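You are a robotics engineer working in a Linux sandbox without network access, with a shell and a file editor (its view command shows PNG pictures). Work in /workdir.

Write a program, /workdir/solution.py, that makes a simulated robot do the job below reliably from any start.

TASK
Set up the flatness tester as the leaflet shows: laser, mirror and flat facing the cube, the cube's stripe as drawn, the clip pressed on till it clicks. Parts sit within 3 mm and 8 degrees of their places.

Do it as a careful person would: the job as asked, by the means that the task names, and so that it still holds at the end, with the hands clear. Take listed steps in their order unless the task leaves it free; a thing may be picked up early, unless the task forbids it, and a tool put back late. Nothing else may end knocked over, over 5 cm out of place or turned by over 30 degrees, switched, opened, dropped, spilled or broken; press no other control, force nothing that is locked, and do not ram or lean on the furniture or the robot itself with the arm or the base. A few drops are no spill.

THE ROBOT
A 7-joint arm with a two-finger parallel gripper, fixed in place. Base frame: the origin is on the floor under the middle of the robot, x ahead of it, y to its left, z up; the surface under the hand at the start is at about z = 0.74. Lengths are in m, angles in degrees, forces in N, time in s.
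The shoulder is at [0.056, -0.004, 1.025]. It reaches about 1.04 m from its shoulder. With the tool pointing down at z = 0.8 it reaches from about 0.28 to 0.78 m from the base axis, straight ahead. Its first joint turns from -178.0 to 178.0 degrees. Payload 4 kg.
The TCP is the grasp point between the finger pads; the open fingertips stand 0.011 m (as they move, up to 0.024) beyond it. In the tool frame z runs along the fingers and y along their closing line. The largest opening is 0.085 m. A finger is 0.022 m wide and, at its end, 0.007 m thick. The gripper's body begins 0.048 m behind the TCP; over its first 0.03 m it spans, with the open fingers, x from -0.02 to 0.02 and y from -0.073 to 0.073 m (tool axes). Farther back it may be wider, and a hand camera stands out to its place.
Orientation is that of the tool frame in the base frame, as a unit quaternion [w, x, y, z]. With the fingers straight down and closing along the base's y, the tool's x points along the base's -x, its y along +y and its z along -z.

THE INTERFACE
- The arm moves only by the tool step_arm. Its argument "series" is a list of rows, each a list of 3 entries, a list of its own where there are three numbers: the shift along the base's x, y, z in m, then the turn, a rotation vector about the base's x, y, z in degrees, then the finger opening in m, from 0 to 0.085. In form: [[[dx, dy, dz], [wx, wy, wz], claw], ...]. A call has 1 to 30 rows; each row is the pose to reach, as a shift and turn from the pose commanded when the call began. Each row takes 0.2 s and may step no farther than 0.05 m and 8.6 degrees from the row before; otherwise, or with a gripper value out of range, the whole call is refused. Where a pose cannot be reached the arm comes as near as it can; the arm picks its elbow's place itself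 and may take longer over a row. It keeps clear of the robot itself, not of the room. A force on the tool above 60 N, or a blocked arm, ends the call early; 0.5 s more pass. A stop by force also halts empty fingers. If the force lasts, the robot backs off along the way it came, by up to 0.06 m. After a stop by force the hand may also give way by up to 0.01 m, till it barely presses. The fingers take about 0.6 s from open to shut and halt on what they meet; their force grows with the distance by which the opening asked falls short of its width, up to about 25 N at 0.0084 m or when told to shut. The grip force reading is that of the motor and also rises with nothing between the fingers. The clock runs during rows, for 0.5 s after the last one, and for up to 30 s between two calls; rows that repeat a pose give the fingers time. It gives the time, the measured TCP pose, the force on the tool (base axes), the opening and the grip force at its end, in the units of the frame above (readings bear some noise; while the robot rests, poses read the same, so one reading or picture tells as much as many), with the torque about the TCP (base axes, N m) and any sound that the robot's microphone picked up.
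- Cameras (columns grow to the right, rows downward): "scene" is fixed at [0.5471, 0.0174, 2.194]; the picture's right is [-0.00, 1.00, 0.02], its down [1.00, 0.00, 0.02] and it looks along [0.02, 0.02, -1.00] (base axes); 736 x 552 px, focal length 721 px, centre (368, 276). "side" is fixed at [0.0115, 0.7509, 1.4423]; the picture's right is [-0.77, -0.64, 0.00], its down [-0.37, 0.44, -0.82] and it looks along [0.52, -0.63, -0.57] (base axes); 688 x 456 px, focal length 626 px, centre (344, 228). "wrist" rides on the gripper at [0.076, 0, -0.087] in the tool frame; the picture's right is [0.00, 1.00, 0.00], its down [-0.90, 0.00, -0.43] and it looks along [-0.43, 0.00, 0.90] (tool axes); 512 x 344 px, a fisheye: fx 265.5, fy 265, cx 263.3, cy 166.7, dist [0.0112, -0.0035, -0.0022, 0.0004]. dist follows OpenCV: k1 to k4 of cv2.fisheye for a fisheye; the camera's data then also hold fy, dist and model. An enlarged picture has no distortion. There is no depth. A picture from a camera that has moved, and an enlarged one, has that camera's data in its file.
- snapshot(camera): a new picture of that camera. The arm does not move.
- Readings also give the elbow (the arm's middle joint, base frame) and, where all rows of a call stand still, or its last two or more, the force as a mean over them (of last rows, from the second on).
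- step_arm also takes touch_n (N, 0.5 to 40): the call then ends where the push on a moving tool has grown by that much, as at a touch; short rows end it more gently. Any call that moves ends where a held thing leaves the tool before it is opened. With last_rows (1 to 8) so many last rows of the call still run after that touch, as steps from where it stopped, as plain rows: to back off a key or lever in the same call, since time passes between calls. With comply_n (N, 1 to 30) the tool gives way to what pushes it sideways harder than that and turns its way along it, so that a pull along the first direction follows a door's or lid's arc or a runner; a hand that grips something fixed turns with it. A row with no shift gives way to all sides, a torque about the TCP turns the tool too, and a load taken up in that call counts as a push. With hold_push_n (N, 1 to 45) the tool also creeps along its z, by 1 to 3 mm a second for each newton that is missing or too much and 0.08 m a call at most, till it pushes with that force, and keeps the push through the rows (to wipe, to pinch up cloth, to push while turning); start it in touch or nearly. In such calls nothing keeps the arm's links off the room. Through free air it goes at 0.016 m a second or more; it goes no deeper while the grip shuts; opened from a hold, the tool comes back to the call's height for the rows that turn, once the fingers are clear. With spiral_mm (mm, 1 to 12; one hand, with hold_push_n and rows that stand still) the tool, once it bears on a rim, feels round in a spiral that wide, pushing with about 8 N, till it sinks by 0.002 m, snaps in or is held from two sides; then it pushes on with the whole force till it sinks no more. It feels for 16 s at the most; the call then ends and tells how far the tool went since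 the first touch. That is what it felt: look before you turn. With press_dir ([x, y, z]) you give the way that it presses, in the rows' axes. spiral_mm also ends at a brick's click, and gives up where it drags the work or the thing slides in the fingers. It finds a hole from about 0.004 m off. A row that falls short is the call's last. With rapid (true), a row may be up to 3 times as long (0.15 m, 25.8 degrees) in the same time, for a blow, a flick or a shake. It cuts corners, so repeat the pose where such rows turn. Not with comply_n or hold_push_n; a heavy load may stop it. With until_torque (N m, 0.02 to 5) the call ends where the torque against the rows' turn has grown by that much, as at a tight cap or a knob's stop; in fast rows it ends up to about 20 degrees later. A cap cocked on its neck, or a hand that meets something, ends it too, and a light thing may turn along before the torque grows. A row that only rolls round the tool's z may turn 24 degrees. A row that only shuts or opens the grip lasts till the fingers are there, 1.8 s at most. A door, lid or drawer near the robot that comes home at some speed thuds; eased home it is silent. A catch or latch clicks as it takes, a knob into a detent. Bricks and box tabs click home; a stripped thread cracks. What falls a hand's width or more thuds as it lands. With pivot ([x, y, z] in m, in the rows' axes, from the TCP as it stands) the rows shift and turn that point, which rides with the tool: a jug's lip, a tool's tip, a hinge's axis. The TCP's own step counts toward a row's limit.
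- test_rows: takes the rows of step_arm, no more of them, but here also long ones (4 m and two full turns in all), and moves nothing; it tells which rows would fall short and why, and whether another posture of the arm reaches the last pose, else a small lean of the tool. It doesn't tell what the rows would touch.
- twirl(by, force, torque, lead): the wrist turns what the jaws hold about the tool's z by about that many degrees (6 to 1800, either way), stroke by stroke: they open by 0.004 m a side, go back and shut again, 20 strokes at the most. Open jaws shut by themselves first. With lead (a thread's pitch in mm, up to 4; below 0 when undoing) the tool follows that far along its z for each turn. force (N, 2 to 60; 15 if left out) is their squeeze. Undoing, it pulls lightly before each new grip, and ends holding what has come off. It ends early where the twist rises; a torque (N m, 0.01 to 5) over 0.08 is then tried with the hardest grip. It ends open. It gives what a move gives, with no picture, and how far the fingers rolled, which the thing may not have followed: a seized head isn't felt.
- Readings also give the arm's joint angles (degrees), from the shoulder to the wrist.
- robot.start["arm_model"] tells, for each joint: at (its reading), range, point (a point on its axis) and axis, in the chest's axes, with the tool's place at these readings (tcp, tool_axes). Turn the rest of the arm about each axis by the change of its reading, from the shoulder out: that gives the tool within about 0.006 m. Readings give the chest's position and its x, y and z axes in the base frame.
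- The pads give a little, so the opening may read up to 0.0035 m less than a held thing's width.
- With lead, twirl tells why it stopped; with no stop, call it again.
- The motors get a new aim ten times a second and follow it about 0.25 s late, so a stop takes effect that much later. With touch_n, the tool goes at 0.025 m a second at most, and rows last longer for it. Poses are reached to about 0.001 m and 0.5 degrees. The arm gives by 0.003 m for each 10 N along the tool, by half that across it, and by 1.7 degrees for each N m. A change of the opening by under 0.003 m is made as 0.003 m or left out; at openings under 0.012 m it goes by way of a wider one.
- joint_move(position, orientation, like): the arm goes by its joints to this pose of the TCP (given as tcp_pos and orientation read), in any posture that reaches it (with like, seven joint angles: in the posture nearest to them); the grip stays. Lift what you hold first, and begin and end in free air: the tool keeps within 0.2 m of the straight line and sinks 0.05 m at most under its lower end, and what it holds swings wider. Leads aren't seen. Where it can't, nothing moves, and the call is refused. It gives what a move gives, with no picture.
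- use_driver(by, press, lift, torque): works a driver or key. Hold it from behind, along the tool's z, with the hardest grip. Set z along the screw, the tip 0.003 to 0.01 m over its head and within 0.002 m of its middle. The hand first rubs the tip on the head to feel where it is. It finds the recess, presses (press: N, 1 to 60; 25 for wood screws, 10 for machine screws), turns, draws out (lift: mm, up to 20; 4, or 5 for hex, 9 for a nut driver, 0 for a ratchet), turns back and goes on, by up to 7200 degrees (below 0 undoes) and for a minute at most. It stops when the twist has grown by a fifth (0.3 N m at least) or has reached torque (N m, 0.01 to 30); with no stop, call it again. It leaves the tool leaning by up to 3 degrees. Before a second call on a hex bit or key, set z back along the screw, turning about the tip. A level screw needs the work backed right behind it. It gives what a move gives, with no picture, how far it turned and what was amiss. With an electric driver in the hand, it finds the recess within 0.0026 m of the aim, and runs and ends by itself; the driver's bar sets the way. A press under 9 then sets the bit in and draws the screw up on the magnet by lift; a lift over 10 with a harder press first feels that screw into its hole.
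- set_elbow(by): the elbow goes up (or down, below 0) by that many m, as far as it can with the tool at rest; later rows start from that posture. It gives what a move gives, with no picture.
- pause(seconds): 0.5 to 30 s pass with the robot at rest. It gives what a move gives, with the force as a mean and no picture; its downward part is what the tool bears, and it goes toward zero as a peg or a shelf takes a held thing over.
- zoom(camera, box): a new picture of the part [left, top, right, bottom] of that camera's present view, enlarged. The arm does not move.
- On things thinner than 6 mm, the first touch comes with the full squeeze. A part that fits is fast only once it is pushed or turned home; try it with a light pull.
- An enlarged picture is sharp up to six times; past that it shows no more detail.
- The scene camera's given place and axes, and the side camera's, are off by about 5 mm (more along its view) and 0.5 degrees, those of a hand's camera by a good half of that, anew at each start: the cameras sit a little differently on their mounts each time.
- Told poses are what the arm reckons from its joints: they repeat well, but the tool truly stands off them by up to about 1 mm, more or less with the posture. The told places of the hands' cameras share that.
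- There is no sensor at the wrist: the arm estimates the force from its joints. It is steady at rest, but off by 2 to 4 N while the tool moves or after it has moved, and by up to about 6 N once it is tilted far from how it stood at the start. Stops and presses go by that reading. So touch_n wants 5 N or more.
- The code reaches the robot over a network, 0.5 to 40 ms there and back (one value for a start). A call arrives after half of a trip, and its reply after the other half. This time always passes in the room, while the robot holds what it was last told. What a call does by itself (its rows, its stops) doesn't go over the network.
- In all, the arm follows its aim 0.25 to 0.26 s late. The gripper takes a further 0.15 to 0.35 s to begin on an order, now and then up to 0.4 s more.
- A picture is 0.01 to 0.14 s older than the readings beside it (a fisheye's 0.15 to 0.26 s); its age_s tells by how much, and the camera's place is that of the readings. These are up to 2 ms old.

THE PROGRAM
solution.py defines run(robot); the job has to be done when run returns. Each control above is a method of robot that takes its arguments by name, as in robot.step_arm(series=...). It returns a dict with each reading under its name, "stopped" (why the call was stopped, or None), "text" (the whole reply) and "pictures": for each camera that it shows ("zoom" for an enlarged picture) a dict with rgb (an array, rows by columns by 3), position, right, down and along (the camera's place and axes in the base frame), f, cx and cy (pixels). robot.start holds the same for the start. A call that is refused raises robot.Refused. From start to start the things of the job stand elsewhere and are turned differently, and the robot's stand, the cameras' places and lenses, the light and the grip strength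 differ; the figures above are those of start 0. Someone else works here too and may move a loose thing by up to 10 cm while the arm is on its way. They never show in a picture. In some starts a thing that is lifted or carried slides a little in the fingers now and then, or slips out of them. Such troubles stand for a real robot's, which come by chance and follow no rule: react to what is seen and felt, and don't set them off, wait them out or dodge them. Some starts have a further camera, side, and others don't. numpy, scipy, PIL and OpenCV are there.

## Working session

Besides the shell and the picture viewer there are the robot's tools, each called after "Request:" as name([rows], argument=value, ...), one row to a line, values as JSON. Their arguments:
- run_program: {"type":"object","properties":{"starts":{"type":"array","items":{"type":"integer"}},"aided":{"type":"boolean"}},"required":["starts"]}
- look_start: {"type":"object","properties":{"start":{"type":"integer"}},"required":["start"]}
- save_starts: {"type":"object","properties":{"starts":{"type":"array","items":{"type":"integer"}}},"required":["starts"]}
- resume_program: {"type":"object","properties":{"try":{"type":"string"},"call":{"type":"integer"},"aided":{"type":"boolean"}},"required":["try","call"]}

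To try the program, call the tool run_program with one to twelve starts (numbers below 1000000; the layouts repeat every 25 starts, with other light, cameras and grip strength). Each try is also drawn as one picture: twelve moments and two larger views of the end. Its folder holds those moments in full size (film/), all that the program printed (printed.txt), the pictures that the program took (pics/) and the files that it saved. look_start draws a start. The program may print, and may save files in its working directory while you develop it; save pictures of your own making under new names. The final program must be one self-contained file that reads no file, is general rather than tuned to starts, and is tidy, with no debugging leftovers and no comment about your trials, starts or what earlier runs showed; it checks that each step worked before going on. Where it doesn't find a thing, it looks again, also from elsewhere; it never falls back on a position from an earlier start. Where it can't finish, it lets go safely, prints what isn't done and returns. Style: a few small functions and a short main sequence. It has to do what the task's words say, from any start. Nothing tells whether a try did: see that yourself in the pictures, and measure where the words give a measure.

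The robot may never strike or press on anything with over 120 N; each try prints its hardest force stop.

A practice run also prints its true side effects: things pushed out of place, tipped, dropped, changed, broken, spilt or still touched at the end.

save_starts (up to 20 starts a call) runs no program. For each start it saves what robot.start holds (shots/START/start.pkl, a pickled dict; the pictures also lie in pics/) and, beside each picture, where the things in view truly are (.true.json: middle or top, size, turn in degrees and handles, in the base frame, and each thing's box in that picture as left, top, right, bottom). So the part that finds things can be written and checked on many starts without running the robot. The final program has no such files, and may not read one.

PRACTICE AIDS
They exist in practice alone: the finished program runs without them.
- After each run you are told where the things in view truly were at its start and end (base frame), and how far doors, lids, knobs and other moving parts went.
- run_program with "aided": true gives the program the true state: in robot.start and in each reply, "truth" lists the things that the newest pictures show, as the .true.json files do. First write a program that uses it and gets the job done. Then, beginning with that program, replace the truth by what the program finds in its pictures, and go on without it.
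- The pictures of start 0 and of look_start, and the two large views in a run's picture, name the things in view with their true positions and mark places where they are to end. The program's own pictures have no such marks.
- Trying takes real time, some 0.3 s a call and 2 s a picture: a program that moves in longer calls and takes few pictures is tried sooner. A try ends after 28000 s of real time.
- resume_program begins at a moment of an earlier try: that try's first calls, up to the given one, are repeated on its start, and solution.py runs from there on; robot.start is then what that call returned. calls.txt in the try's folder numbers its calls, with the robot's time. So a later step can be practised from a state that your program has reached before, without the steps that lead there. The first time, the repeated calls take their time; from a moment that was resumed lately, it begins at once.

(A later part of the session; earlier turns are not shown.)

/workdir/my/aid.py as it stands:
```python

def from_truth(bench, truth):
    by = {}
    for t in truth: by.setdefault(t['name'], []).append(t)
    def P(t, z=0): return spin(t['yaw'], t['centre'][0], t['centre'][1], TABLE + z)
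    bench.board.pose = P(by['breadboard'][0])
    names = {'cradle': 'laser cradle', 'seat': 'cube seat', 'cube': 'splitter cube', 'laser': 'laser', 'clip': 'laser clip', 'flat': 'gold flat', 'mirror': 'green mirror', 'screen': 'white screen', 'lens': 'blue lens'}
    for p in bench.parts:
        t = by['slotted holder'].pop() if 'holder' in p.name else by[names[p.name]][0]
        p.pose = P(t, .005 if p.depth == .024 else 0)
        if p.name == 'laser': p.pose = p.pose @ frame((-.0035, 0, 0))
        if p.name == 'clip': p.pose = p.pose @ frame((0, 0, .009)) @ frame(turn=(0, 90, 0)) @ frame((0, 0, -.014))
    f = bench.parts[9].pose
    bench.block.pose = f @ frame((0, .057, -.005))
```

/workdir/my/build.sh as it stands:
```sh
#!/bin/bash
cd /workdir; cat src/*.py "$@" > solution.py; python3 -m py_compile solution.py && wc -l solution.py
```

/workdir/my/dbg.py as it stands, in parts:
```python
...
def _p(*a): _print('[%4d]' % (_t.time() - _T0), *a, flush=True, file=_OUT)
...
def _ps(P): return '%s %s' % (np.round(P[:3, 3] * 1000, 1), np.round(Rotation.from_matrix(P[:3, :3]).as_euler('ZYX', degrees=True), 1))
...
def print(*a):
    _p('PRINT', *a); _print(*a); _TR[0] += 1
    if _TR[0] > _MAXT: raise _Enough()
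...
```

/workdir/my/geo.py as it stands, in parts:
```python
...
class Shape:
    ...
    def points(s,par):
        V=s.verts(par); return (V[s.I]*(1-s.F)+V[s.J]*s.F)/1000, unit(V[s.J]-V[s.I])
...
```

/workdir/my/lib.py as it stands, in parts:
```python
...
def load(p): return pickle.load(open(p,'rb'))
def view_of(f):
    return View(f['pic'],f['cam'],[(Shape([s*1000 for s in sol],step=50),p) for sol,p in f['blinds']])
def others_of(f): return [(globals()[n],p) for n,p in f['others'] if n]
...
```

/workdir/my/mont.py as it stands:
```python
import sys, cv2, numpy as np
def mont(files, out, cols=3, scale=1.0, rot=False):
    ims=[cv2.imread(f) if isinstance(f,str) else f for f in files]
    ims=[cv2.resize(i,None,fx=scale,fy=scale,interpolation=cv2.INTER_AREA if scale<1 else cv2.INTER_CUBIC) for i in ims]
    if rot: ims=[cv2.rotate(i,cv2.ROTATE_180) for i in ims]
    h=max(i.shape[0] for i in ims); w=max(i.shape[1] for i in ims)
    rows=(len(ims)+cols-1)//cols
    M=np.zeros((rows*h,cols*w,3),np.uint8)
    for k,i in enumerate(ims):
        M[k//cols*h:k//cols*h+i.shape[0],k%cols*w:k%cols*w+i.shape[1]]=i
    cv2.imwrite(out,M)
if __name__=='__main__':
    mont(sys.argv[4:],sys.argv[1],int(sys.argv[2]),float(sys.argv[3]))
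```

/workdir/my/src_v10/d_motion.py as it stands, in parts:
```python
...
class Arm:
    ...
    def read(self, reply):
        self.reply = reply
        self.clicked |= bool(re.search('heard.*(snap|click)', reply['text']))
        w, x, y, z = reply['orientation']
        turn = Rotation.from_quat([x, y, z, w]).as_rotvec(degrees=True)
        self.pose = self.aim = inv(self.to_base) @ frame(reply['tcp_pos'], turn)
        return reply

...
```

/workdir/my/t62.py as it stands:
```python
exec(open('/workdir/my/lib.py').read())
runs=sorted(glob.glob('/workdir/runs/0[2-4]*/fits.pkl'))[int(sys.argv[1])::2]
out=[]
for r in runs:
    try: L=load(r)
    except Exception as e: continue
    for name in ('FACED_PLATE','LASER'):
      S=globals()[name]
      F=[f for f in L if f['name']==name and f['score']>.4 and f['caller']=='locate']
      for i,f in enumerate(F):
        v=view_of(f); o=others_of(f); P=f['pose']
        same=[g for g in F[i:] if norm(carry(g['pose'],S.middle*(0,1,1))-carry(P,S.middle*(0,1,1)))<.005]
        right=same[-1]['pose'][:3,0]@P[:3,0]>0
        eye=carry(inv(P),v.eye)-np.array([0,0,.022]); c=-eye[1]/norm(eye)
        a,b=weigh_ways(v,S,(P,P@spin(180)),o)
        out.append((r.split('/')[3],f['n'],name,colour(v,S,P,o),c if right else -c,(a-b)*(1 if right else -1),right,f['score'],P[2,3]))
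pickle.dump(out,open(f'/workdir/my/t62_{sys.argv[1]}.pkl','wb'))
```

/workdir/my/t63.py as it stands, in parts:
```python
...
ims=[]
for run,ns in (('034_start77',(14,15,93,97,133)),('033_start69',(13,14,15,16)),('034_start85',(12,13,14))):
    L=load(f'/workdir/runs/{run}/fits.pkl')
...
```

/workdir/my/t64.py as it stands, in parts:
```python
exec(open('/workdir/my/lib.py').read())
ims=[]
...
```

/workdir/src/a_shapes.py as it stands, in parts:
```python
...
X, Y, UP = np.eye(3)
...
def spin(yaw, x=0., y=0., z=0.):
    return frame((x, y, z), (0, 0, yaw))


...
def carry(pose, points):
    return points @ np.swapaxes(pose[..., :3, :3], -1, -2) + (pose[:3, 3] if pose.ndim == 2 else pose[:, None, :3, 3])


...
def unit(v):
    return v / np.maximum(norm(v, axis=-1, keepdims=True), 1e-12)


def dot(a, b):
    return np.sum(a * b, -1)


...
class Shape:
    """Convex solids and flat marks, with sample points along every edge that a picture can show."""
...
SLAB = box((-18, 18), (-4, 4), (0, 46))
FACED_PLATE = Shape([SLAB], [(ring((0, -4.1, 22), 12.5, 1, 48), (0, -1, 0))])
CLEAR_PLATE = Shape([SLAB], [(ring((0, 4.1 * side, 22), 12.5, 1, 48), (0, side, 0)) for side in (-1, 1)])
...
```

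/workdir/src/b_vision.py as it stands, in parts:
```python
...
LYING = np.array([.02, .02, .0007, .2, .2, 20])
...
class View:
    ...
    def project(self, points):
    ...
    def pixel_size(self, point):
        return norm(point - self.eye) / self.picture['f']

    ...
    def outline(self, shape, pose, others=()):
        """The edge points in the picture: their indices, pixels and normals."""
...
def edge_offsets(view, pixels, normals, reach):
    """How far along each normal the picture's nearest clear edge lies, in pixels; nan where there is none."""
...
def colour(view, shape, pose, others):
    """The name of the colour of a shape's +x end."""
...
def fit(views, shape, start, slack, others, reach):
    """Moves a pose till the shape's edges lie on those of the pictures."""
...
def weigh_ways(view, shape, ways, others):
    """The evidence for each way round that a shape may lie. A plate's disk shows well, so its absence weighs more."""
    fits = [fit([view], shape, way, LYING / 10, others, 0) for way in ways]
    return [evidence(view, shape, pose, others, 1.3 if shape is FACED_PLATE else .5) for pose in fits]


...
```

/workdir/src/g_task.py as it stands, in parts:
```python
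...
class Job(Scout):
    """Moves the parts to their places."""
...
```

```bash
cd /workdir && cat > my/t65.py <<'E'
exec(open('/workdir/my/lib.py').read())
runs=sorted(glob.glob('/workdir/runs/0[2-4]*/fits.pkl'))
BARE=Shape([SLAB]); S=FACED_PLATE; data={'gold':[],'green':[]}
for r in runs:
    if '034_start77' in r: continue
    for f in load(r):
        if f['name']!='FACED_PLATE' or f['score']<.6 or f['caller']!='locate': continue
        v=view_of(f); o=others_of(f); P=f['pose']
        eye=carry(inv(P),v.eye)-np.array([0,0,.022]); c=-eye[1]/norm(eye)
        if c<.15: continue
        col=colour(v,S,P,o)
        if col not in data: continue
        P=fit([v],BARE,P,LYING/10,o,0)
        seen,px,nn=v.outline(S,P,o); m=S.is_mark[seen]
        if m.sum()<20: continue
        pts=S.points[seen[m]]; off=edge_offsets(v,px[m],nn[m],4); ok=np.isfinite(off)
        if ok.mean()<.8: continue
        rad=unit((pts-[0,0,.022])*(1,0,1))
        J=np.array([dot(v.project(carry(P,pts+d*1e-3))-px[m],nn[m]) for d in (-Y,rad,UP)]).T
        data[col].append((J[ok],off[ok],c,v.pixel_size(P[:3,3]),r.split('/')[3],f['n'],(abs(off)<max(.8,.00018/v.pixel_size(P[:3,3]))).mean(),(abs(off)<max(.8,.0003/v.pixel_size(P[:3,3]))).mean()))
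for col,D in data.items():
    J=np.vstack([d[0] for d in D]); b=np.concatenate([d[1] for d in D])
    x=least_squares(lambda x:J@x-b,np.zeros(3),loss='soft_l1',f_scale=.4).x
    print(col,len(D),'out,dr,dz mm',x, 'hit now',np.percentile([d[6] for d in D],[0,10,50]),'hit .3',np.percentile([d[7] for d in D],[0,10,50]),'hit after',np.percentile([(abs(d[0]@x-d[1])<max(.8,.00018/d[3])).mean() for d in D],[0,10,50]))
    for d in sorted(D,key=lambda d:d[6])[:5]:
        print('  ',d[4],d[5],'%.2f %.2f %.2f'%(d[2],d[6],d[7]),least_squares(lambda x:np.r_[d[0]@x-d[1],x],np.zeros(3),loss='soft_l1',f_scale=.4).x)
E
cd my; python3 t65.py
```

```text
gold 26 out,dr,dz mm [ 0.06 -0.05  0.08] hit now [0.68 0.69 0.81] hit .3 [0.74 0.79 0.86] hit after [0.77 0.87 0.93]
   020_start31 12 0.25 0.68 0.79 [ 0.06 -0.12  0.29]
   029_start147 143 0.17 0.68 0.81 [ 0.14 -0.1   0.36]
   020_start33 11 0.25 0.68 0.74 [ 0.01 -0.06  0.12]
   033_start72 11 0.29 0.70 0.78 [ 0.02 -0.15  0.22]
   020_start31 171 0.36 0.70 0.75 [ 0.08 -0.03  0.17]
green 72 out,dr,dz mm [ 0.08 -0.03  0.09] hit now [0.28 0.6  0.92] hit .3 [0.46 0.86 0.98] hit after [0.33 0.8  0.95]
   020_start31 14 0.17 0.28 0.54 [-0.15  0.06 -0.64]
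   023_start27 12 0.18 0.28 0.46 [ 0.17 -0.15  0.26]
   029_start72 11 0.15 0.39 0.86 [ 0.14 -0.02 -0.21]
   033_start72 12 0.21 0.51 0.87 [ 0.19 -0.26  0.64]
   034_start90 17 0.25 0.57 0.94 [ 0.09 -0.06 -0.04]
```

```bash
cd /workdir && grep -n "FACED_PLATE = \|CLEAR_PLATE = " src/a_shapes.py && sed -i 's/FACED_PLATE = Shape(\[SLAB\], \[(ring((0, -4.1, 22), 12.5, 1, 48)/FACED_PLATE = Shape([SLAB], [(ring((0, -4.2, 22), 12.5, 1, 48)/' src/a_shapes.py && grep -n "FACED_PLATE = " src/a_shapes.py && cd my && python3 t65.py && (python3 t62.py 0 & python3 t62.py 1; wait); python3 - <<'E'
import pickle,numpy as np
o=sum((pickle.load(open(f'/workdir/my/t62_{i}.pkl','rb')) for i in (0,1)),[])
o=[x for x in o if x[0]!='034_start77']
print(len(o))
for col in ('gold','green'):
  for lo,hi in ((-1,-.4),(-.4,-.3),(-.3,-.2),(-.2,-.12),(-.12,.12),(.12,.2),(.2,.3),(.3,1)):
    s=[x for x in o if x[2]!='LASER' and x[3]==col and lo<=x[4]<hi]
    if s: print(col,(lo,hi),len(s),'lead',np.percentile([x[5] for x in s],[0,5,50,90,100]).round(0))
for x in o:
    if x[5]<-5: print(x)
E
```

```text
218:FACED_PLATE = Shape([SLAB], [(ring((0, -4.1, 22), 12.5, 1, 48), (0, -1, 0))])
219:CLEAR_PLATE = Shape([SLAB], [(ring((0, 4.1 * side, 22), 12.5, 1, 48), (0, side, 0)) for side in (-1, 1)])
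218:FACED_PLATE = Shape([SLAB], [(ring((0, -4.2, 22), 12.5, 1, 48), (0, -1, 0))])
gold 26 out,dr,dz mm [-0.04 -0.05  0.08] hit now [0.62 0.73 0.82] hit .3 [0.76 0.79 0.88] hit after [0.8  0.87 0.93]
   020_start33 11 0.25 0.62 0.76 [-0.09 -0.04  0.08]
   020_start31 12 0.25 0.70 0.79 [-0.04 -0.12  0.28]
   020_start31 171 0.36 0.73 0.78 [-0.02 -0.01  0.12]
   023_start29 11 0.20 0.74 0.82 [-0.05  0.04  0.25]
   033_start72 11 0.29 0.74 0.77 [-0.08 -0.14  0.22]
green 72 out,dr,dz mm [-0.01 -0.04  0.1 ] hit now [0.25 0.75 0.94] hit .3 [0.5  0.85 0.98] hit after [0.32 0.82 0.96]
   020_start31 14 0.17 0.25 0.54 [-0.11 -0.02 -0.26]
   023_start27 12 0.18 0.38 0.50 [ 0.12 -0.23  0.48]
   020_start33 15 0.24 0.71 0.90 [ 0.05 -0.08  0.37]
   033_start72 12 0.21 0.72 0.84 [ 0.1  -0.26  0.66]
   023_start28 14 0.31 0.74 0.75 [-0.01  0.08 -0.07]
1022
gold (-1, -0.4) 26 lead [34. 39. 54. 70. 74.]
gold (-0.4, -0.3) 42 lead [ 27.  39.  71.  95. 100.]
gold (-0.3, -0.2) 98 lead [22. 26. 45. 64. 87.]
gold (-0.2, -0.12) 18 lead [23. 31. 58. 81. 84.]
gold (-0.12, 0.12) 18 lead [-2. -2.  0.  0.  0.]
gold (0.12, 0.2) 3 lead [ 0.  4. 42. 43. 44.]
gold (0.2, 0.3) 19 lead [13. 24. 41. 62. 68.]
gold (0.3, 1) 8 lead [38. 38. 50. 65. 79.]
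green (-1, -0.4) 27 lead [21. 32. 55. 72. 77.]
green (-0.4, -0.3) 52 lead [ 29.  36.  75.  99. 105.]
green (-0.3, -0.2) 68 lead [14. 21. 39. 61. 95.]
green (-0.2, -0.12) 16 lead [ 0. -0. 30. 36. 46.]
green (-0.12, 0.12) 13 lead [-2. -1.  0.  0.  1.]
green (0.12, 0.2) 8 lead [-2. -1. 42. 69. 74.]
green (0.2, 0.3) 43 lead [12. 23. 48. 70. 73.]
green (0.3, 1) 29 lead [ 8. 27. 69. 81. 88.]
('023_start55', 19, 'LASER', 'dark', np.float64(0.10775646436205631), np.float64(-13.5), np.False_, np.float64(0.6270718232044199), np.float64(0.7380649505748361))
('029_start39', 11, 'FACED_PLATE', 'blue', np.float64(0.19569905816403513), np.float64(-5.699999999999989), np.True_, np.float64(0.9323671497584541), np.float64(0.7457919489776879))
('033_start64', 9, 'FACED_PLATE', 'blue', np.float64(0.1981249999582181), np.float64(-5.800000000000011), np.True_, np.float64(0.94), np.float64(0.7451935064074067))
('028_start39', 9, 'FACED_PLATE', 'blue', np.float64(0.19004729432189493), np.float64(-5.700000000000003), np.True_, np.float64(0.9142857142857143), np.float64(0.7464891135762048))
```

```bash
cd /workdir && cat > my/flip.py <<'E'

_ts0 = Job.take_stock; _FL = [0]
def _ts1(self, near):
    _ts0(self, near)
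    if not _FL[0]:
        _FL[0] = 1
        for p in self.bench.parts:
            if p.shape is FACED_PLATE:
                _p('FORCED FLIP', p.name, _ps(p.pose), p.unsure); p.pose = p.pose @ spin(180)
Job.take_stock = _ts1
E
my/build.sh my/dbg.py my/flip.py; cat > my/t66.py <<'E'
exec(open('/workdir/my/lib.py').read())
for r in sorted(glob.glob('/workdir/runs/0[2-4]*/fits.pkl')):
    L=load(r); out=[]
    for name in ('LASER','CUBE'):
        F=[f for f in L if f['name']==name and f['caller']=='locate' and f['score']>.4]
        if not F: out.append('-'); continue
        f=F[-1]; v=view_of(f); o=others_of(f); P=f['pose']; S=globals()[name]
        if name=='LASER': out.append('%s/%s'%(colour(v,S,P,o),colour(v,S,P@spin(180),o)))
        else: out.append('%d'%-np.diff(weigh_ways(v,S,(P,P@spin(90)),o))[0])
    print(r.split('/')[3][:3]+'_'+r.split('/')[3][9:],*out,end=' | ')
E
cd my; python3 t66.py
```

```text
1787 solution.py
020_25 gold/white 96 | 020_27 gold/dark 82 | 020_28 gold/dark 91 | 020_30 gold/white 125 | 020_31 gold/dark 79 | 020_32 gold/dark 56 | 020_33 gold/white 74 | 020_36 gold/dark 62 | 023_26 gold/dark 89 | 023_27 gold/white 101 | 023_28 gold/dark 107 | 023_29 gold/white 92 | 023_34 gold/white 91 | 023_35 gold/white 95 | 023_55 gold/white 97 | 023_57 gold/dark 98 | 028_147 gold/dark 77 | 028_39 gold/white 100 | 028_47 gold/dark 76 | 029_147 gold/dark 79 | 029_39 gold/dark 99 | 029_47 gold/dark 95 | 029_72 gold/dark -6 | 032_72 gold/dark 89 | 033_64 gold/dark 95 | 033_67 gold/dark 102 | 033_69 gold/dark 93 | 033_72 gold/dark 85 | 033_73 gold/dark 97 | 033_97 gold/dark 103 | 034_75 gold/dark 99 | 034_76 gold/blue 106 | 034_77 gold/dark 100 | 034_79 gold/white 98 | 034_81 gold/dark 88 | 034_83 gold/dark 101 | 034_84 gold/dark 93 | 034_85 gold/dark 97 |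 034_87 gold/blue 102 | 034_88 gold/dark 103 | 034_90 gold/dark 96 | 040_7000 gold/dark 95 | 041_7000 gold/dark 97 | 042_2 gold/dark 95 | 042_9 gold/dark 101 | 
```

Request:
run_program(starts=[13006,77])

```text
start 13006: the program ran to its end; ended at 1018 s after 479 calls; force stops 0; side effects: none; picture: runs/044_start13006/film.png
truly, at the start (base frame, m): breadboard middle [0.719, -0.027, 0.752], turned -93.0 degrees; slotted holder middle [0.885, -0.224, 0.757], turned -48.0 degrees; gold flat middle [0.62, -0.231, 0.768], turned -88.0 degrees; slotted holder middle [0.646, -0.33, 0.757], turned 180.0 degrees; blue lens middle [0.658, -0.229, 0.768], turned -88.0 degrees; slotted holder middle [0.783, -0.299, 0.757], turned 21.0 degrees; white screen middle [0.696, -0.228, 0.768], turned -88.0 degrees; slotted holder middle [0.449, -0.207, 0.757], turned 80.0 degrees; green mirror middle [0.734, -0.227, 0.768], turned -88.0 degrees; cube seat middle [0.773, 0.186, 0.753], turned -134.0 degrees; splitter cube middle [0.566, 0.057, 0.752], turned 114.0 degrees; laser cradle middle [0.49, -0.08, 0.756], turned 57.0 degrees; laser middle [0.562, 0.254, 0.752], turned 90.0 degrees; laser clip middle [0.557, 0.169, 0.749], turned 124.0 degrees; disk rest middle [0.605, -0.405, 0.752], turned 90.0 degrees; disk rest middle [0.605, -0.46, 0.752], turned 90.0 degrees
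truly, at the end (base frame, m): breadboard middle [0.719, -0.027, 0.752], turned -93.0 degrees; slotted holder middle [0.721, 0.006, 0.773], turned -3.0 degrees; gold flat middle [0.787, -0.061, 0.789], turned -93.0 degrees; slotted holder middle [0.714, -0.134, 0.773], turned -3.0 degrees; blue lens middle [0.721, 0.007, 0.789], turned 177.0 degrees; slotted holder middle [0.787, -0.06, 0.773], turned 87.0 degrees; white screen middle [0.648, -0.053, 0.789], turned -93.0 degrees; slotted holder middle [0.648, -0.053, 0.773], turned 87.0 degrees; green mirror middle [0.714, -0.134, 0.789], turned 177.0 degrees; cube seat middle [0.718, -0.056, 0.769], turned -93.0 degrees; splitter cube middle [0.718, -0.057, 0.788], turned 87.0 degrees; laser cradle middle [0.724, 0.071, 0.772], turned 87.0 degrees; laser middle [0.725, 0.068, 0.788], turned -93.0 degrees; laser clip middle [0.724, 0.071, 0.79], turned -92.0 degrees; slotted block middle [0.677, -0.229, 0.749], turned -88.0 degrees
Looking again: the flat did not come up
Looking again: the mirror is not in the hand as it was
The flatness tester is set up.

start 77: the program ran to its end; ended at 900 s after 433 calls; force stops 0; side effects: none; picture: runs/044_start77/film.png
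truly, at the start (base frame, m): breadboard middle [0.735, 0.033, 0.752], turned -90.0 degrees; slotted holder middle [0.658, -0.234, 0.757], turned 100.0 degrees; gold flat middle [0.669, -0.149, 0.768], turned -96.0 degrees; slotted holder middle [0.548, -0.043, 0.757], turned -82.0 degrees; blue lens middle [0.706, -0.153, 0.768], turned -96.0 degrees; slotted holder middle [0.614, -0.155, 0.757], turned 66.0 degrees; white screen middle [0.744, -0.157, 0.768], turned -96.0 degrees; slotted holder middle [0.772, -0.285, 0.757], turned 93.0 degrees; green mirror middle [0.782, -0.161, 0.768], turned -96.0 degrees; cube seat middle [0.476, 0.161, 0.753], turned -74.0 degrees; splitter cube middle [0.661, 0.211, 0.752], turned 82.0 degrees; laser cradle middle [0.757, 0.343, 0.756], turned 161.0 degrees; laser middle [0.564, 0.334, 0.752], turned 121.0 degrees; laser clip middle [0.538, 0.028, 0.749], turned 120.0 degrees
truly, at the end (base frame, m): breadboard middle [0.735, 0.033, 0.752], turned -90.0 degrees; slotted holder middle [0.666, 0.002, 0.773], turned 89.0 degrees; gold flat middle [0.806, 0.002, 0.789], turned -90.0 degrees; slotted holder middle [0.806, 0.002, 0.773], turned -90.0 degrees; blue lens middle [0.735, 0.065, 0.789], turned 0.0 degrees; slotted holder middle [0.735, -0.076, 0.773], turned -180.0 degrees; white screen middle [0.666, 0.002, 0.789], turned -91.0 degrees; slotted holder middle [0.735, 0.065, 0.773], turned 180.0 degrees; green mirror middle [0.735, -0.076, 0.789], turned -180.0 degrees; cube seat middle [0.736, 0.003, 0.769], turned -90.0 degrees; splitter cube middle [0.736, 0.003, 0.788], turned 90.0 degrees; laser cradle middle [0.736, 0.13, 0.772], turned 89.0 degrees; laser middle [0.736, 0.127, 0.788], turned -92.0 degrees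; laser clip middle [0.736, 0.13, 0.79], turned -91.0 degrees; slotted block middle [0.725, -0.155, 0.749], turned -96.0 degrees; disk rest middle [0.605, -0.355, 0.752], turned 90.0 degrees
Looking again: the clip is not where it was
The flatness tester is set up.
```

```bash
cd /workdir && my/build.sh && for r in 13006 77; do echo == $r; awk '/FORCED FLIP/{f=1} f' runs/044_start$r/log.txt | grep -v "   mv" | grep -n "FORCED\|PRINT\|INSTALL\|IDENTIFY\|-> identify\|PICK\|INSERT\|SET_DOWN\|PUT_DOWN\|TAKE_STOCK\|FACED" | awk '/INSTALL flat/{g=1} g||/FORCED/' | cut -c1-170 | head -90; done; grep -n "did not come up" -B8 runs/044_start13006/log.txt | cut -c1-260
```

```text
1693 solution.py
== 13006
1:[ 546] FORCED FLIP flat [ 640.8 -170.1  745.9] [-82.3   0.2   0. ] False
2:[ 546] FORCED FLIP mirror [ 753.8 -154.7  745.3] [-82.2   0.   -0. ] False
74:[ 811] INSTALL flat holder
76:[ 812] PICK flat holder
79:[ 827] INSERT
87:[ 854] INSTALL mirror holder
89:[ 854] PICK mirror holder
92:[ 873] INSERT
100:[ 911] INSTALL screen holder
102:[ 911] PICK screen holder
105:[ 926] INSERT
113:[ 949] INSTALL lens holder
115:[ 949] PICK lens holder
118:[ 960] INSERT
126:[ 980] INSTALL flat
128:[ 981] PICK flat
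130:[ 991]  fit#87 locate FACED_PLATE score 0.96/127 [ 641.2 -171.   745.7] [97.8 -0.1 -0.1] moved [ 0.5 -0.8 -0.2] [-0.1 -0.   0.1]
131:[ 999] INSERT
133:[1011]  fit#88 best FACED_PLATE score 0.68/99 [-3.2 -0.1 53.5] [ 89.9  -0.1 169.6] moved [ 4.1 -0.1 -4.6] [ 0.  -0.3  0. ]
134:[1011]  fit#89 best FACED_PLATE score 0.67/96 [-4.   0.1 54.9] [ 89.9  -0.2 169.9] moved [ 3.2  0.2 -3.3] [ 0.1 -0.   0. ]
138:[1026] IDENTIFY flat
139:[1030]  fit#91 locate FACED_PLATE score 0.83/108 [791.4  15.1 769.1] [93.  -0.1 -0. ] moved [ 0.7 -1.2 -0.3] [ 0.1 -0.   0.3]
140:[1036]  fit#92 locate FACED_PLATE score 0.83/111 [791.   17.2 768.1] [92.9 -0.2 -0.1] moved [-0.4  2.1 -1. ] [ 0.2 -0.  -0.2]
141:[1036]  -> identify True [791.   17.2 768.1] [92.9 -0.2 -0.1] 
143:[1041] PICK flat
145:[1050]  fit#93 locate FACED_PLATE score 0.95/188 [790.9  16.3 766.4] [92.9 -0.1 -0.1] moved [-0.1 -0.9 -1.7] [-0.1 -0.   0.1]
146:[1061] PRINT Looking again: the flat did not come up
148:[1065] TAKE_STOCK
151:[1073] IDENTIFY cube
154:[1084]  -> identify True [720.2  13.2 775.5] [-86.7   0.1   0.3] 
161:[1134] IDENTIFY flat
162:[1158]  fit#102 locate FACED_PLATE score 0.57/63 [639.7  92.2 755.1] [-176.9    0.3   90. ] moved [-2.1 12.3 -3.4] [ -0.2  -0.1 179.9]
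163:[1159]  fit#103 lean FACED_PLATE score 0.67/88 [639.3  97.9 754.9] [-176.6   -0.7   91.2] moved [-0.5  5.7 -0.7] [-1.3  0.9  0.2]
164:[1160]  -> identify False [641.8  79.9 758.6] [-176.8    0.2   90.1] 
165:[1160] IDENTIFY flat
166:[1164]  fit#104 locate FACED_PLATE score 0.59/67 [640.1  92.2 754.9] [-176.9   -0.    89.9] moved [-1.7 12.4 -3.7] [ 0.  -0.1 -0.1]
167:[1165]  fit#105 lean FACED_PLATE score 0.67/86 [639.8  97.8 755.1] [-176.6   -0.3   91.3] moved [-0.4  5.6 -0.3] [-1.3  0.2  0.2]
168:[1165]  -> identify False [639.2 125.8 758.5] [ 3.2 -0.2 89.9] 
169:[1165] IDENTIFY flat
170:[1170]  fit#106 locate FACED_PLATE score 0.66/85 [791.2  14.1 775.9] [93.  -0.2  0.6] moved [ 0.7 -0.5  1.3] [ 0.3  0.3 -0. ]
171:[1171]  fit#107 lean FACED_PLATE score 0.78/94 [785.5  16.4 767. ] [93.1 -0.3  5.7] moved [-3.6  2.4 -9. ] [-0.1  5.1  0. ]
172:[1178]  fit#108 locate FACED_PLATE score 0.62/60 [790.8  18.3 772.6] [93.1  0.   0.4] moved [-0.5  4.3 -3.2] [-0.2 -0.2  0.1]
173:[1179]  fit#109 lean FACED_PLATE score 0.86/111 [790.3  17.  767.5] [93.  -0.6  0.2] moved [-0.5 -1.6 -5.2] [ 0.6 -0.2 -0.2]
174:[1186]  fit#110 locate FACED_PLATE score 0.81/129 [788.3  18.1 765.7] [93.4 -0.5  0.2] moved [-2.   1.2 -1.8] [-0.1  0.   0.4]
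175:[1200]  fit#111 locate FACED_PLATE score 0.88/127 [789.4  15.3 765.8] [93.1 -0.1 -0. ] moved [ 1.  -2.6  0.2] [-0.3 -0.3 -0.3]
176:[1201]  -> identify True [789.4  15.3 765.8] [93.1 -0.1 -0. ] unsure
178:[1201] INSTALL flat
180:[1206] PICK flat
182:[1222]  fit#112 locate FACED_PLATE score 0.95/187 [790.2  15.8 766.2] [93.  -0.1 -0. ] moved [0.8 0.5 0.3] [-0.   0.  -0.1]
183:[1236] SET_DOWN
185:[1247]  fit#113 best FACED_PLATE score 0.67/135 [-3.9  0.  54.4] [ -90.1   -0.  -170.1] moved [ 3.2  0.1 -4.8] [-0.1 -0.   0.1]
186:[1248]  fit#114 best FACED_PLATE score 0.67/136 [-3.9  0.  54.3] [ -90.1    0.  -170.1] moved [ 3.2  0.1 -4.9] [-0.1 -0.   0.1]
189:[1261] IDENTIFY flat
190:[1269]  fit#115 locate FACED_PLATE score 0.95/198 [501.4   3.8 740.8] [-179.9   -0.1   -0.3] moved [ 1.4 -0.3  0.8] [  -0.1    0.4 -179.9]
191:[1277]  fit#116 locate FACED_PLATE score 0.84/215 [500.4   4.2 740.3] [-180.    -0.1   -0.1] moved [-1.   0.5 -0.5] [-0.2  0.  -0. ]
192:[1277]  -> identify True [500.4   4.2 740.3] [-180.    -0.1   -0.1] 
194:[1278] PICK flat
196:[1286]  fit#117 locate FACED_PLATE score 0.96/171 [500.4   3.1 740.3] [-179.9   -0.    -0.3] moved [-0.  -1.1  0.1] [ 0.2 -0.1  0. ]
197:[1296] INSERT
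199:[1305]  fit#118 best FACED_PLATE score 0.66/98 [-4.  -0.1 53.1] [ 89.8  -0.1 169.7] moved [ 3.5  0.3 -5.3] [-0.  -0.1  0. ]
200:[1305]  fit#119 best FACED_PLATE score 0.68/99 [-4.9  0.1 54.6] [ 89.8  -0.2 170.1] moved [ 2.5  0.6 -3.8] [0.1 0.3 0. ]
204:[1327]  fit#121 locate FACED_PLATE score 0.94/130 [789.7  15.8 766.7] [-86.8   0.1  -0.2] moved [ 0.2 -0.1  1.3] [0.1 0.2 0.1]
205:[1327] INSTALL mirror
207:[1327] PICK mirror
209:[1331]  fit#122 locate FACED_PLATE score 0.74/119 [ 754.2 -154.2  744.4] [97.9 -0.   0.2] moved [ 0.5  0.5 -0.8] [-0.1  0.1  0.1]
210:[1340] INSERT
212:[1348]  fit#123 best FACED_PLATE score 0.49/68 [-3.6  0.1 54.9] [ -89.8    0.1 -175. ] moved [ 2.   0.1 -1.5] [ 0.1  0.1 -0. ]
213:[1348]  fit#124 best FACED_PLATE score 0.51/74 [-4.4 -0.1 56.4] [ -89.9   -0.  -175.6] moved [ 1.  -0.2 -0. ] [ 0.   0.7 -0.1]
215:[1348] PRINT Looking again: the mirror is not in the hand as it was
217:[1354] PUT_DOWN
219:[1356]  fit#125 best FACED_PLATE score 0.51/75 [-3.6  0.2 54.8] [ -89.9    0.1 -175. ] moved [ 2.1  0.1 -1.6] [ 0.2  0.1 -0. ]
220:[1356]  fit#126 best FACED_PLATE score 0.51/77 [-3.8 -0.3 55.4] [ -89.9    0.1 -175.2] moved [ 1.7 -0.4 -1.1] [ 0.1  0.3 -0.1]
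223:[1367] TAKE_STOCK
226:[1378]  fit#129 locate FACED_PLATE score 0.80/178 [789.4  15.6 767.1] [-87.   0.   0.] moved [-0.3 -0.2  0.4] [-0.1 -0.2 -0.2]
230:[1387] IDENTIFY cube
233:[1396]  -> identify True [720.2  12.5 775.6] [93.   0.1  0.2] 
237:[1405] INSTALL mirror
239:[1406] PICK mirror
241:[1409]  fit#138 locate FACED_PLATE score 0.70/150 [498.6 -45.  740.7] [-179.5   -0.     0.4] moved [ 0.6 -0.8  0.7] [-0.4  0.   0.5]
242:[1415] INSERT
244:[1420]  fit#139 best FACED_PLATE score 0.50/76 [-1.  -0.1 53. ] [-90.1  -0.3 180. ] moved [ 2.5  0.  -4. ] [-0.1  0.1 -0. ]
245:[1420]  fit#140 best FACED_PLATE score 0.51/79 [-1.1  0.3 53.3] [-90.   -0.1 179.8] moved [ 2.3  0.5 -3.7] [0.1 0.2 0. ]
249:[1434] IDENTIFY mirror
250:[1440]  fit#142 locate FACED_PLATE score 0.78/156 [724.6 -65.3 767. ] [ 3.4 -0.   0.1] moved [ 1.4 -0.   1.3] [ 0.1 -0.   0.2]
251:[1445]  fit#143 locate FACED_PLATE score 0.92/146 [724.1 -64.9 766.7] [ 3.3  0.1 -0.2] moved [-0.4  0.5 -0.4] [-0.3  0.1 -0.1]
252:[1445]  -> identify True [724.1 -64.9 766.7] [ 3.3  0.1 -0.2] 
254:[1445] PICK mirror
256:[1450]  fit#144 locate FACED_PLATE score 0.93/147 [723.8 -65.1 766.2] [ 3.2  0.1 -0.5] moved [-0.3 -0.1 -0.4] [-0.3 -0.  -0.1]
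257:[1463] INSERT
259:[1478]  fit#145 best FACED_PLATE score 0.67/104 [ 0.2 -0.1 55.6] [ 90.   -0.  179.9] moved [ 3.4  0.  -1.6] [ 0.1 -0.1 -0.1]
== 77
1:[ 612] FORCED FLIP flat [ 675.  -121.3  745. ] [-93.4  -0.2   0. ] False
2:[ 612] FORCED FLIP mirror [ 788.7 -128.1  745. ] [-93.5  -0.3   0.3] False
94:[ 958] INSTALL flat holder
96:[ 959] PICK flat holder
99:[ 972] INSERT
107:[ 988] INSTALL mirror holder
109:[ 988] PICK mirror holder
112:[ 999] INSERT
120:[1023] INSTALL screen holder
122:[1023] PICK screen holder
125:[1035] INSERT
133:[1056] INSTALL lens holder
135:[1056] PICK lens holder
138:[1068] INSERT
146:[1093] INSTALL flat
148:[1099] PICK flat
150:[1111]  fit#100 locate FACED_PLATE score 0.70/115 [ 675.5 -120.8  744.9] [86.6  0.2  0. ] moved [ 0.5  0.5 -0.1] [-0.1  0.1 -0. ]
151:[1119] SET_DOWN
153:[1127]  fit#101 best FACED_PLATE score 0.51/76 [-3.6 -0.  43.4] [ -89.8   -0.1 -174.7] moved [ 1.8 -0.1 -3.2] [-0.  -0.2  0.1]
154:[1128]  fit#102 best FACED_PLATE score 0.50/72 [-4.5 -0.4 45.1] [ -89.8   -0.1 -175.5] moved [ 0.5 -0.5 -1.5] [-0.1  0.6  0. ]
157:[1139] IDENTIFY flat
158:[1144]  fit#103 locate FACED_PLATE score 0.95/192 [496.2  61.5 739.8] [-179.9   -0.2   -0.2] moved [ 0.3 -0.6 -0.2] [0.2 0.2 0.1]
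159:[1150]  fit#104 locate FACED_PLATE score 0.86/223 [496.1  61.7 740. ] [-180.     0.1    0.1] moved [-0.2  0.3  0.2] [-0.3 -0.3 -0.1]
160:[1150]  -> identify True [496.1  61.7 740. ] [-180.     0.1    0.1] 
162:[1150] PICK flat
164:[1157]  fit#105 locate FACED_PLATE score 0.92/157 [496.2  61.2 739.6] [-179.9   -0.2    0.1] moved [ 0.2 -0.4 -0.4] [-0.   0.3  0.1]
165:[1165] INSERT
167:[1173]  fit#106 best FACED_PLATE score 0.75/117 [-4.9 -0.2 54.6] [ 90.   -0.3 169.8] moved [ 2.5  0.4 -4. ] [ 0.  -0.2  0. ]
168:[1173]  fit#107 best FACED_PLATE score 0.76/120 [-4.8 -0.3 54.5] [ 90.   -0.4 169.8] moved [ 2.6  0.4 -4.1] [ 0.1 -0.3  0. ]
172:[1193]  fit#109 locate FACED_PLATE score 0.89/89 [805.2  36.4 766.2] [-87.9  -0.1  -0.2] moved [ 0.5  0.  -1.5] [-0.1  0.2 -0.4]
173:[1193] INSTALL mirror
175:[1193] PICK mirror
177:[1197]  fit#110 locate FACED_PLATE score 0.73/110 [ 787.5 -127.6  743.2] [86.7  0.1  0. ] moved [-1.1  0.4 -1.8] [0.2 0.4 0.2]
178:[1207] INSERT
180:[1218]  fit#111 best FACED_PLATE score 0.50/70 [-12.   -0.6  52.4] [ -90.1   -0.1 -170.1] moved [ 4.  -0.7 -4.5] [-0.1 -0.1  0. ]
181:[1218]  fit#112 best FACED_PLATE score 0.42/23 [-36.6   1.3  58.2] [ -90.1   -0.1 -149.9] moved [-13.    1.2   4.1] [ -0.1 -20.3   0.1]
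185:[1239] IDENTIFY mirror
186:[1247]  fit#114 locate FACED_PLATE score 0.79/167 [739.1 -43.5 766.2] [ 2.7  0.  -0.1] moved [0.9 1.1 0.1] [-0.1  0.  -0. ]
187:[1254]  fit#115 locate FACED_PLATE score 0.93/122 [738.5 -44.1 765.7] [ 2.7 -0.  -0.2] moved [-0.6 -0.5 -0.5] [-0.1 -0.1  0.1]
188:[1254]  -> identify True [738.5 -44.1 765.7] [ 2.7 -0.  -0.2] 
190:[1254] PICK mirror
192:[1259]  fit#116 locate FACED_PLATE score 0.95/120 [738.5 -44.2 765.9] [ 2.7 -0.1 -0.2] moved [-0.1 -0.1  0.2] [-0.1 -0.1 -0. ]
193:[1270] INSERT
195:[1285]  fit#117 best FACED_PLATE score 0.69/111 [-1.8 -0.1 54.1] [ 90.1  -0.1 180. ] moved [ 2.3 -0.2 -3.5] [ 0.2  0.  -0.1]
196:[1286]  fit#118 best FACED_PLATE score 0.68/109 [-1.7 -0.7 54. ] [ 90.    0.1 179.9] moved [ 2.3 -0.7 -3.6] [ 0.   0.  -0.2]
200:[1304]  fit#120 locate FACED_PLATE score 0.92/137 [738.4 -45.4 766.1] [-177.3   -0.2   -0.3] moved [ 0.4 -1.3  0.5] [ 0.3  0.2 -0. ]
201:[1304] INSTALL screen
203:[1305] PICK screen
206:[1322] INSERT
214:[1347] INSTALL lens
216:[1347] PICK lens
219:[1356] INSERT
236:[1402] IDENTIFY cube
239:[1413]  -> identify True [735.   33.9 775. ] [-87.7  -0.2   0.1] 
246:[1437]  fit#146 locate FACED_PLATE score 0.88/115 [806.3  35.5 767.9] [-87.8  -0.4   0.3] moved [ 0.8 -0.7  1.7] [-0.3 -0.5  0.2]
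247:[1442]  fit#147 locate FACED_PLATE score 0.85/178 [738.4 -44.4 765.6] [-177.1    0.1    0.1] moved [-0.1  1.1 -0.5] [-0.4 -0.3  0.1]
252:[1458] PRINT The flatness tester is set up.
427-[1041] PICK flat
428-[1041] TAKE_HOLD flat
429-[1048]    mv10 [789.2  16.9 847.6] [-177   10    0] e [-0.2 -0.   0.5] 0.1 F [0.1, 1.5, -0.4] w46.7 J [  6  63  36  43 -35  70  16] t665  
430-[1050]  fit#93 locate FACED_PLATE score 0.95/188 [790.9  16.3 766.4] [92.9 -0.1 -0.1] moved [-0.1 -0.9 -1.7] [-0.1 -0.   0.1]
431-[1051]    mv2 [789.3  15.5 847.5] [-177   10    0] e [-0.1 -0.6 -0.1] 0.2 F [0.8, 2.0, -0.7] w46.7 J [  6  64  36  43 -35  70  16] t667  
432-[1054]    mv7 [789.5  16.4 820.7] [-177   10    0] e [ 0.2  0.4 -0.1] 0.1 F [0.7, 0.9, -0.4] w46.7 J [  7  65  37  45 -37  68  17] t669 {'touch_n': 10} 
433-[1058]    mv2 [789.5  16.4 820.8] [-177   10    0] e [0.1 0.2 0. ] 0.1 F [0.9, 0.7, -0.3] w36.1 J [  7  65  37  45 -37  68  17] t670  
434-[1061]    mv3 [789.5  15.6 841.8] [-177   10    0] e [ 0.1 -0.6  1. ] 0.2 F [1.0, 1.0, -1.3] w15.6 J [  6  64  37  44 -36  70  16] t672  ['stopped in row 3: the held thing left the tool; the commanded pose is now the measured one']
435:[1061] PRINT Looking again: the flat did not come up
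```

```bash
cd /workdir && rm -rf my/src_v11 && cp -r src my/src_v11 && cat src/*.py | cmp - solution.py && awk 'length>120' solution.py; md5sum solution.py
```

```text
df67714f3c0066851cd19eb7a65d0cb6  solution.py
```

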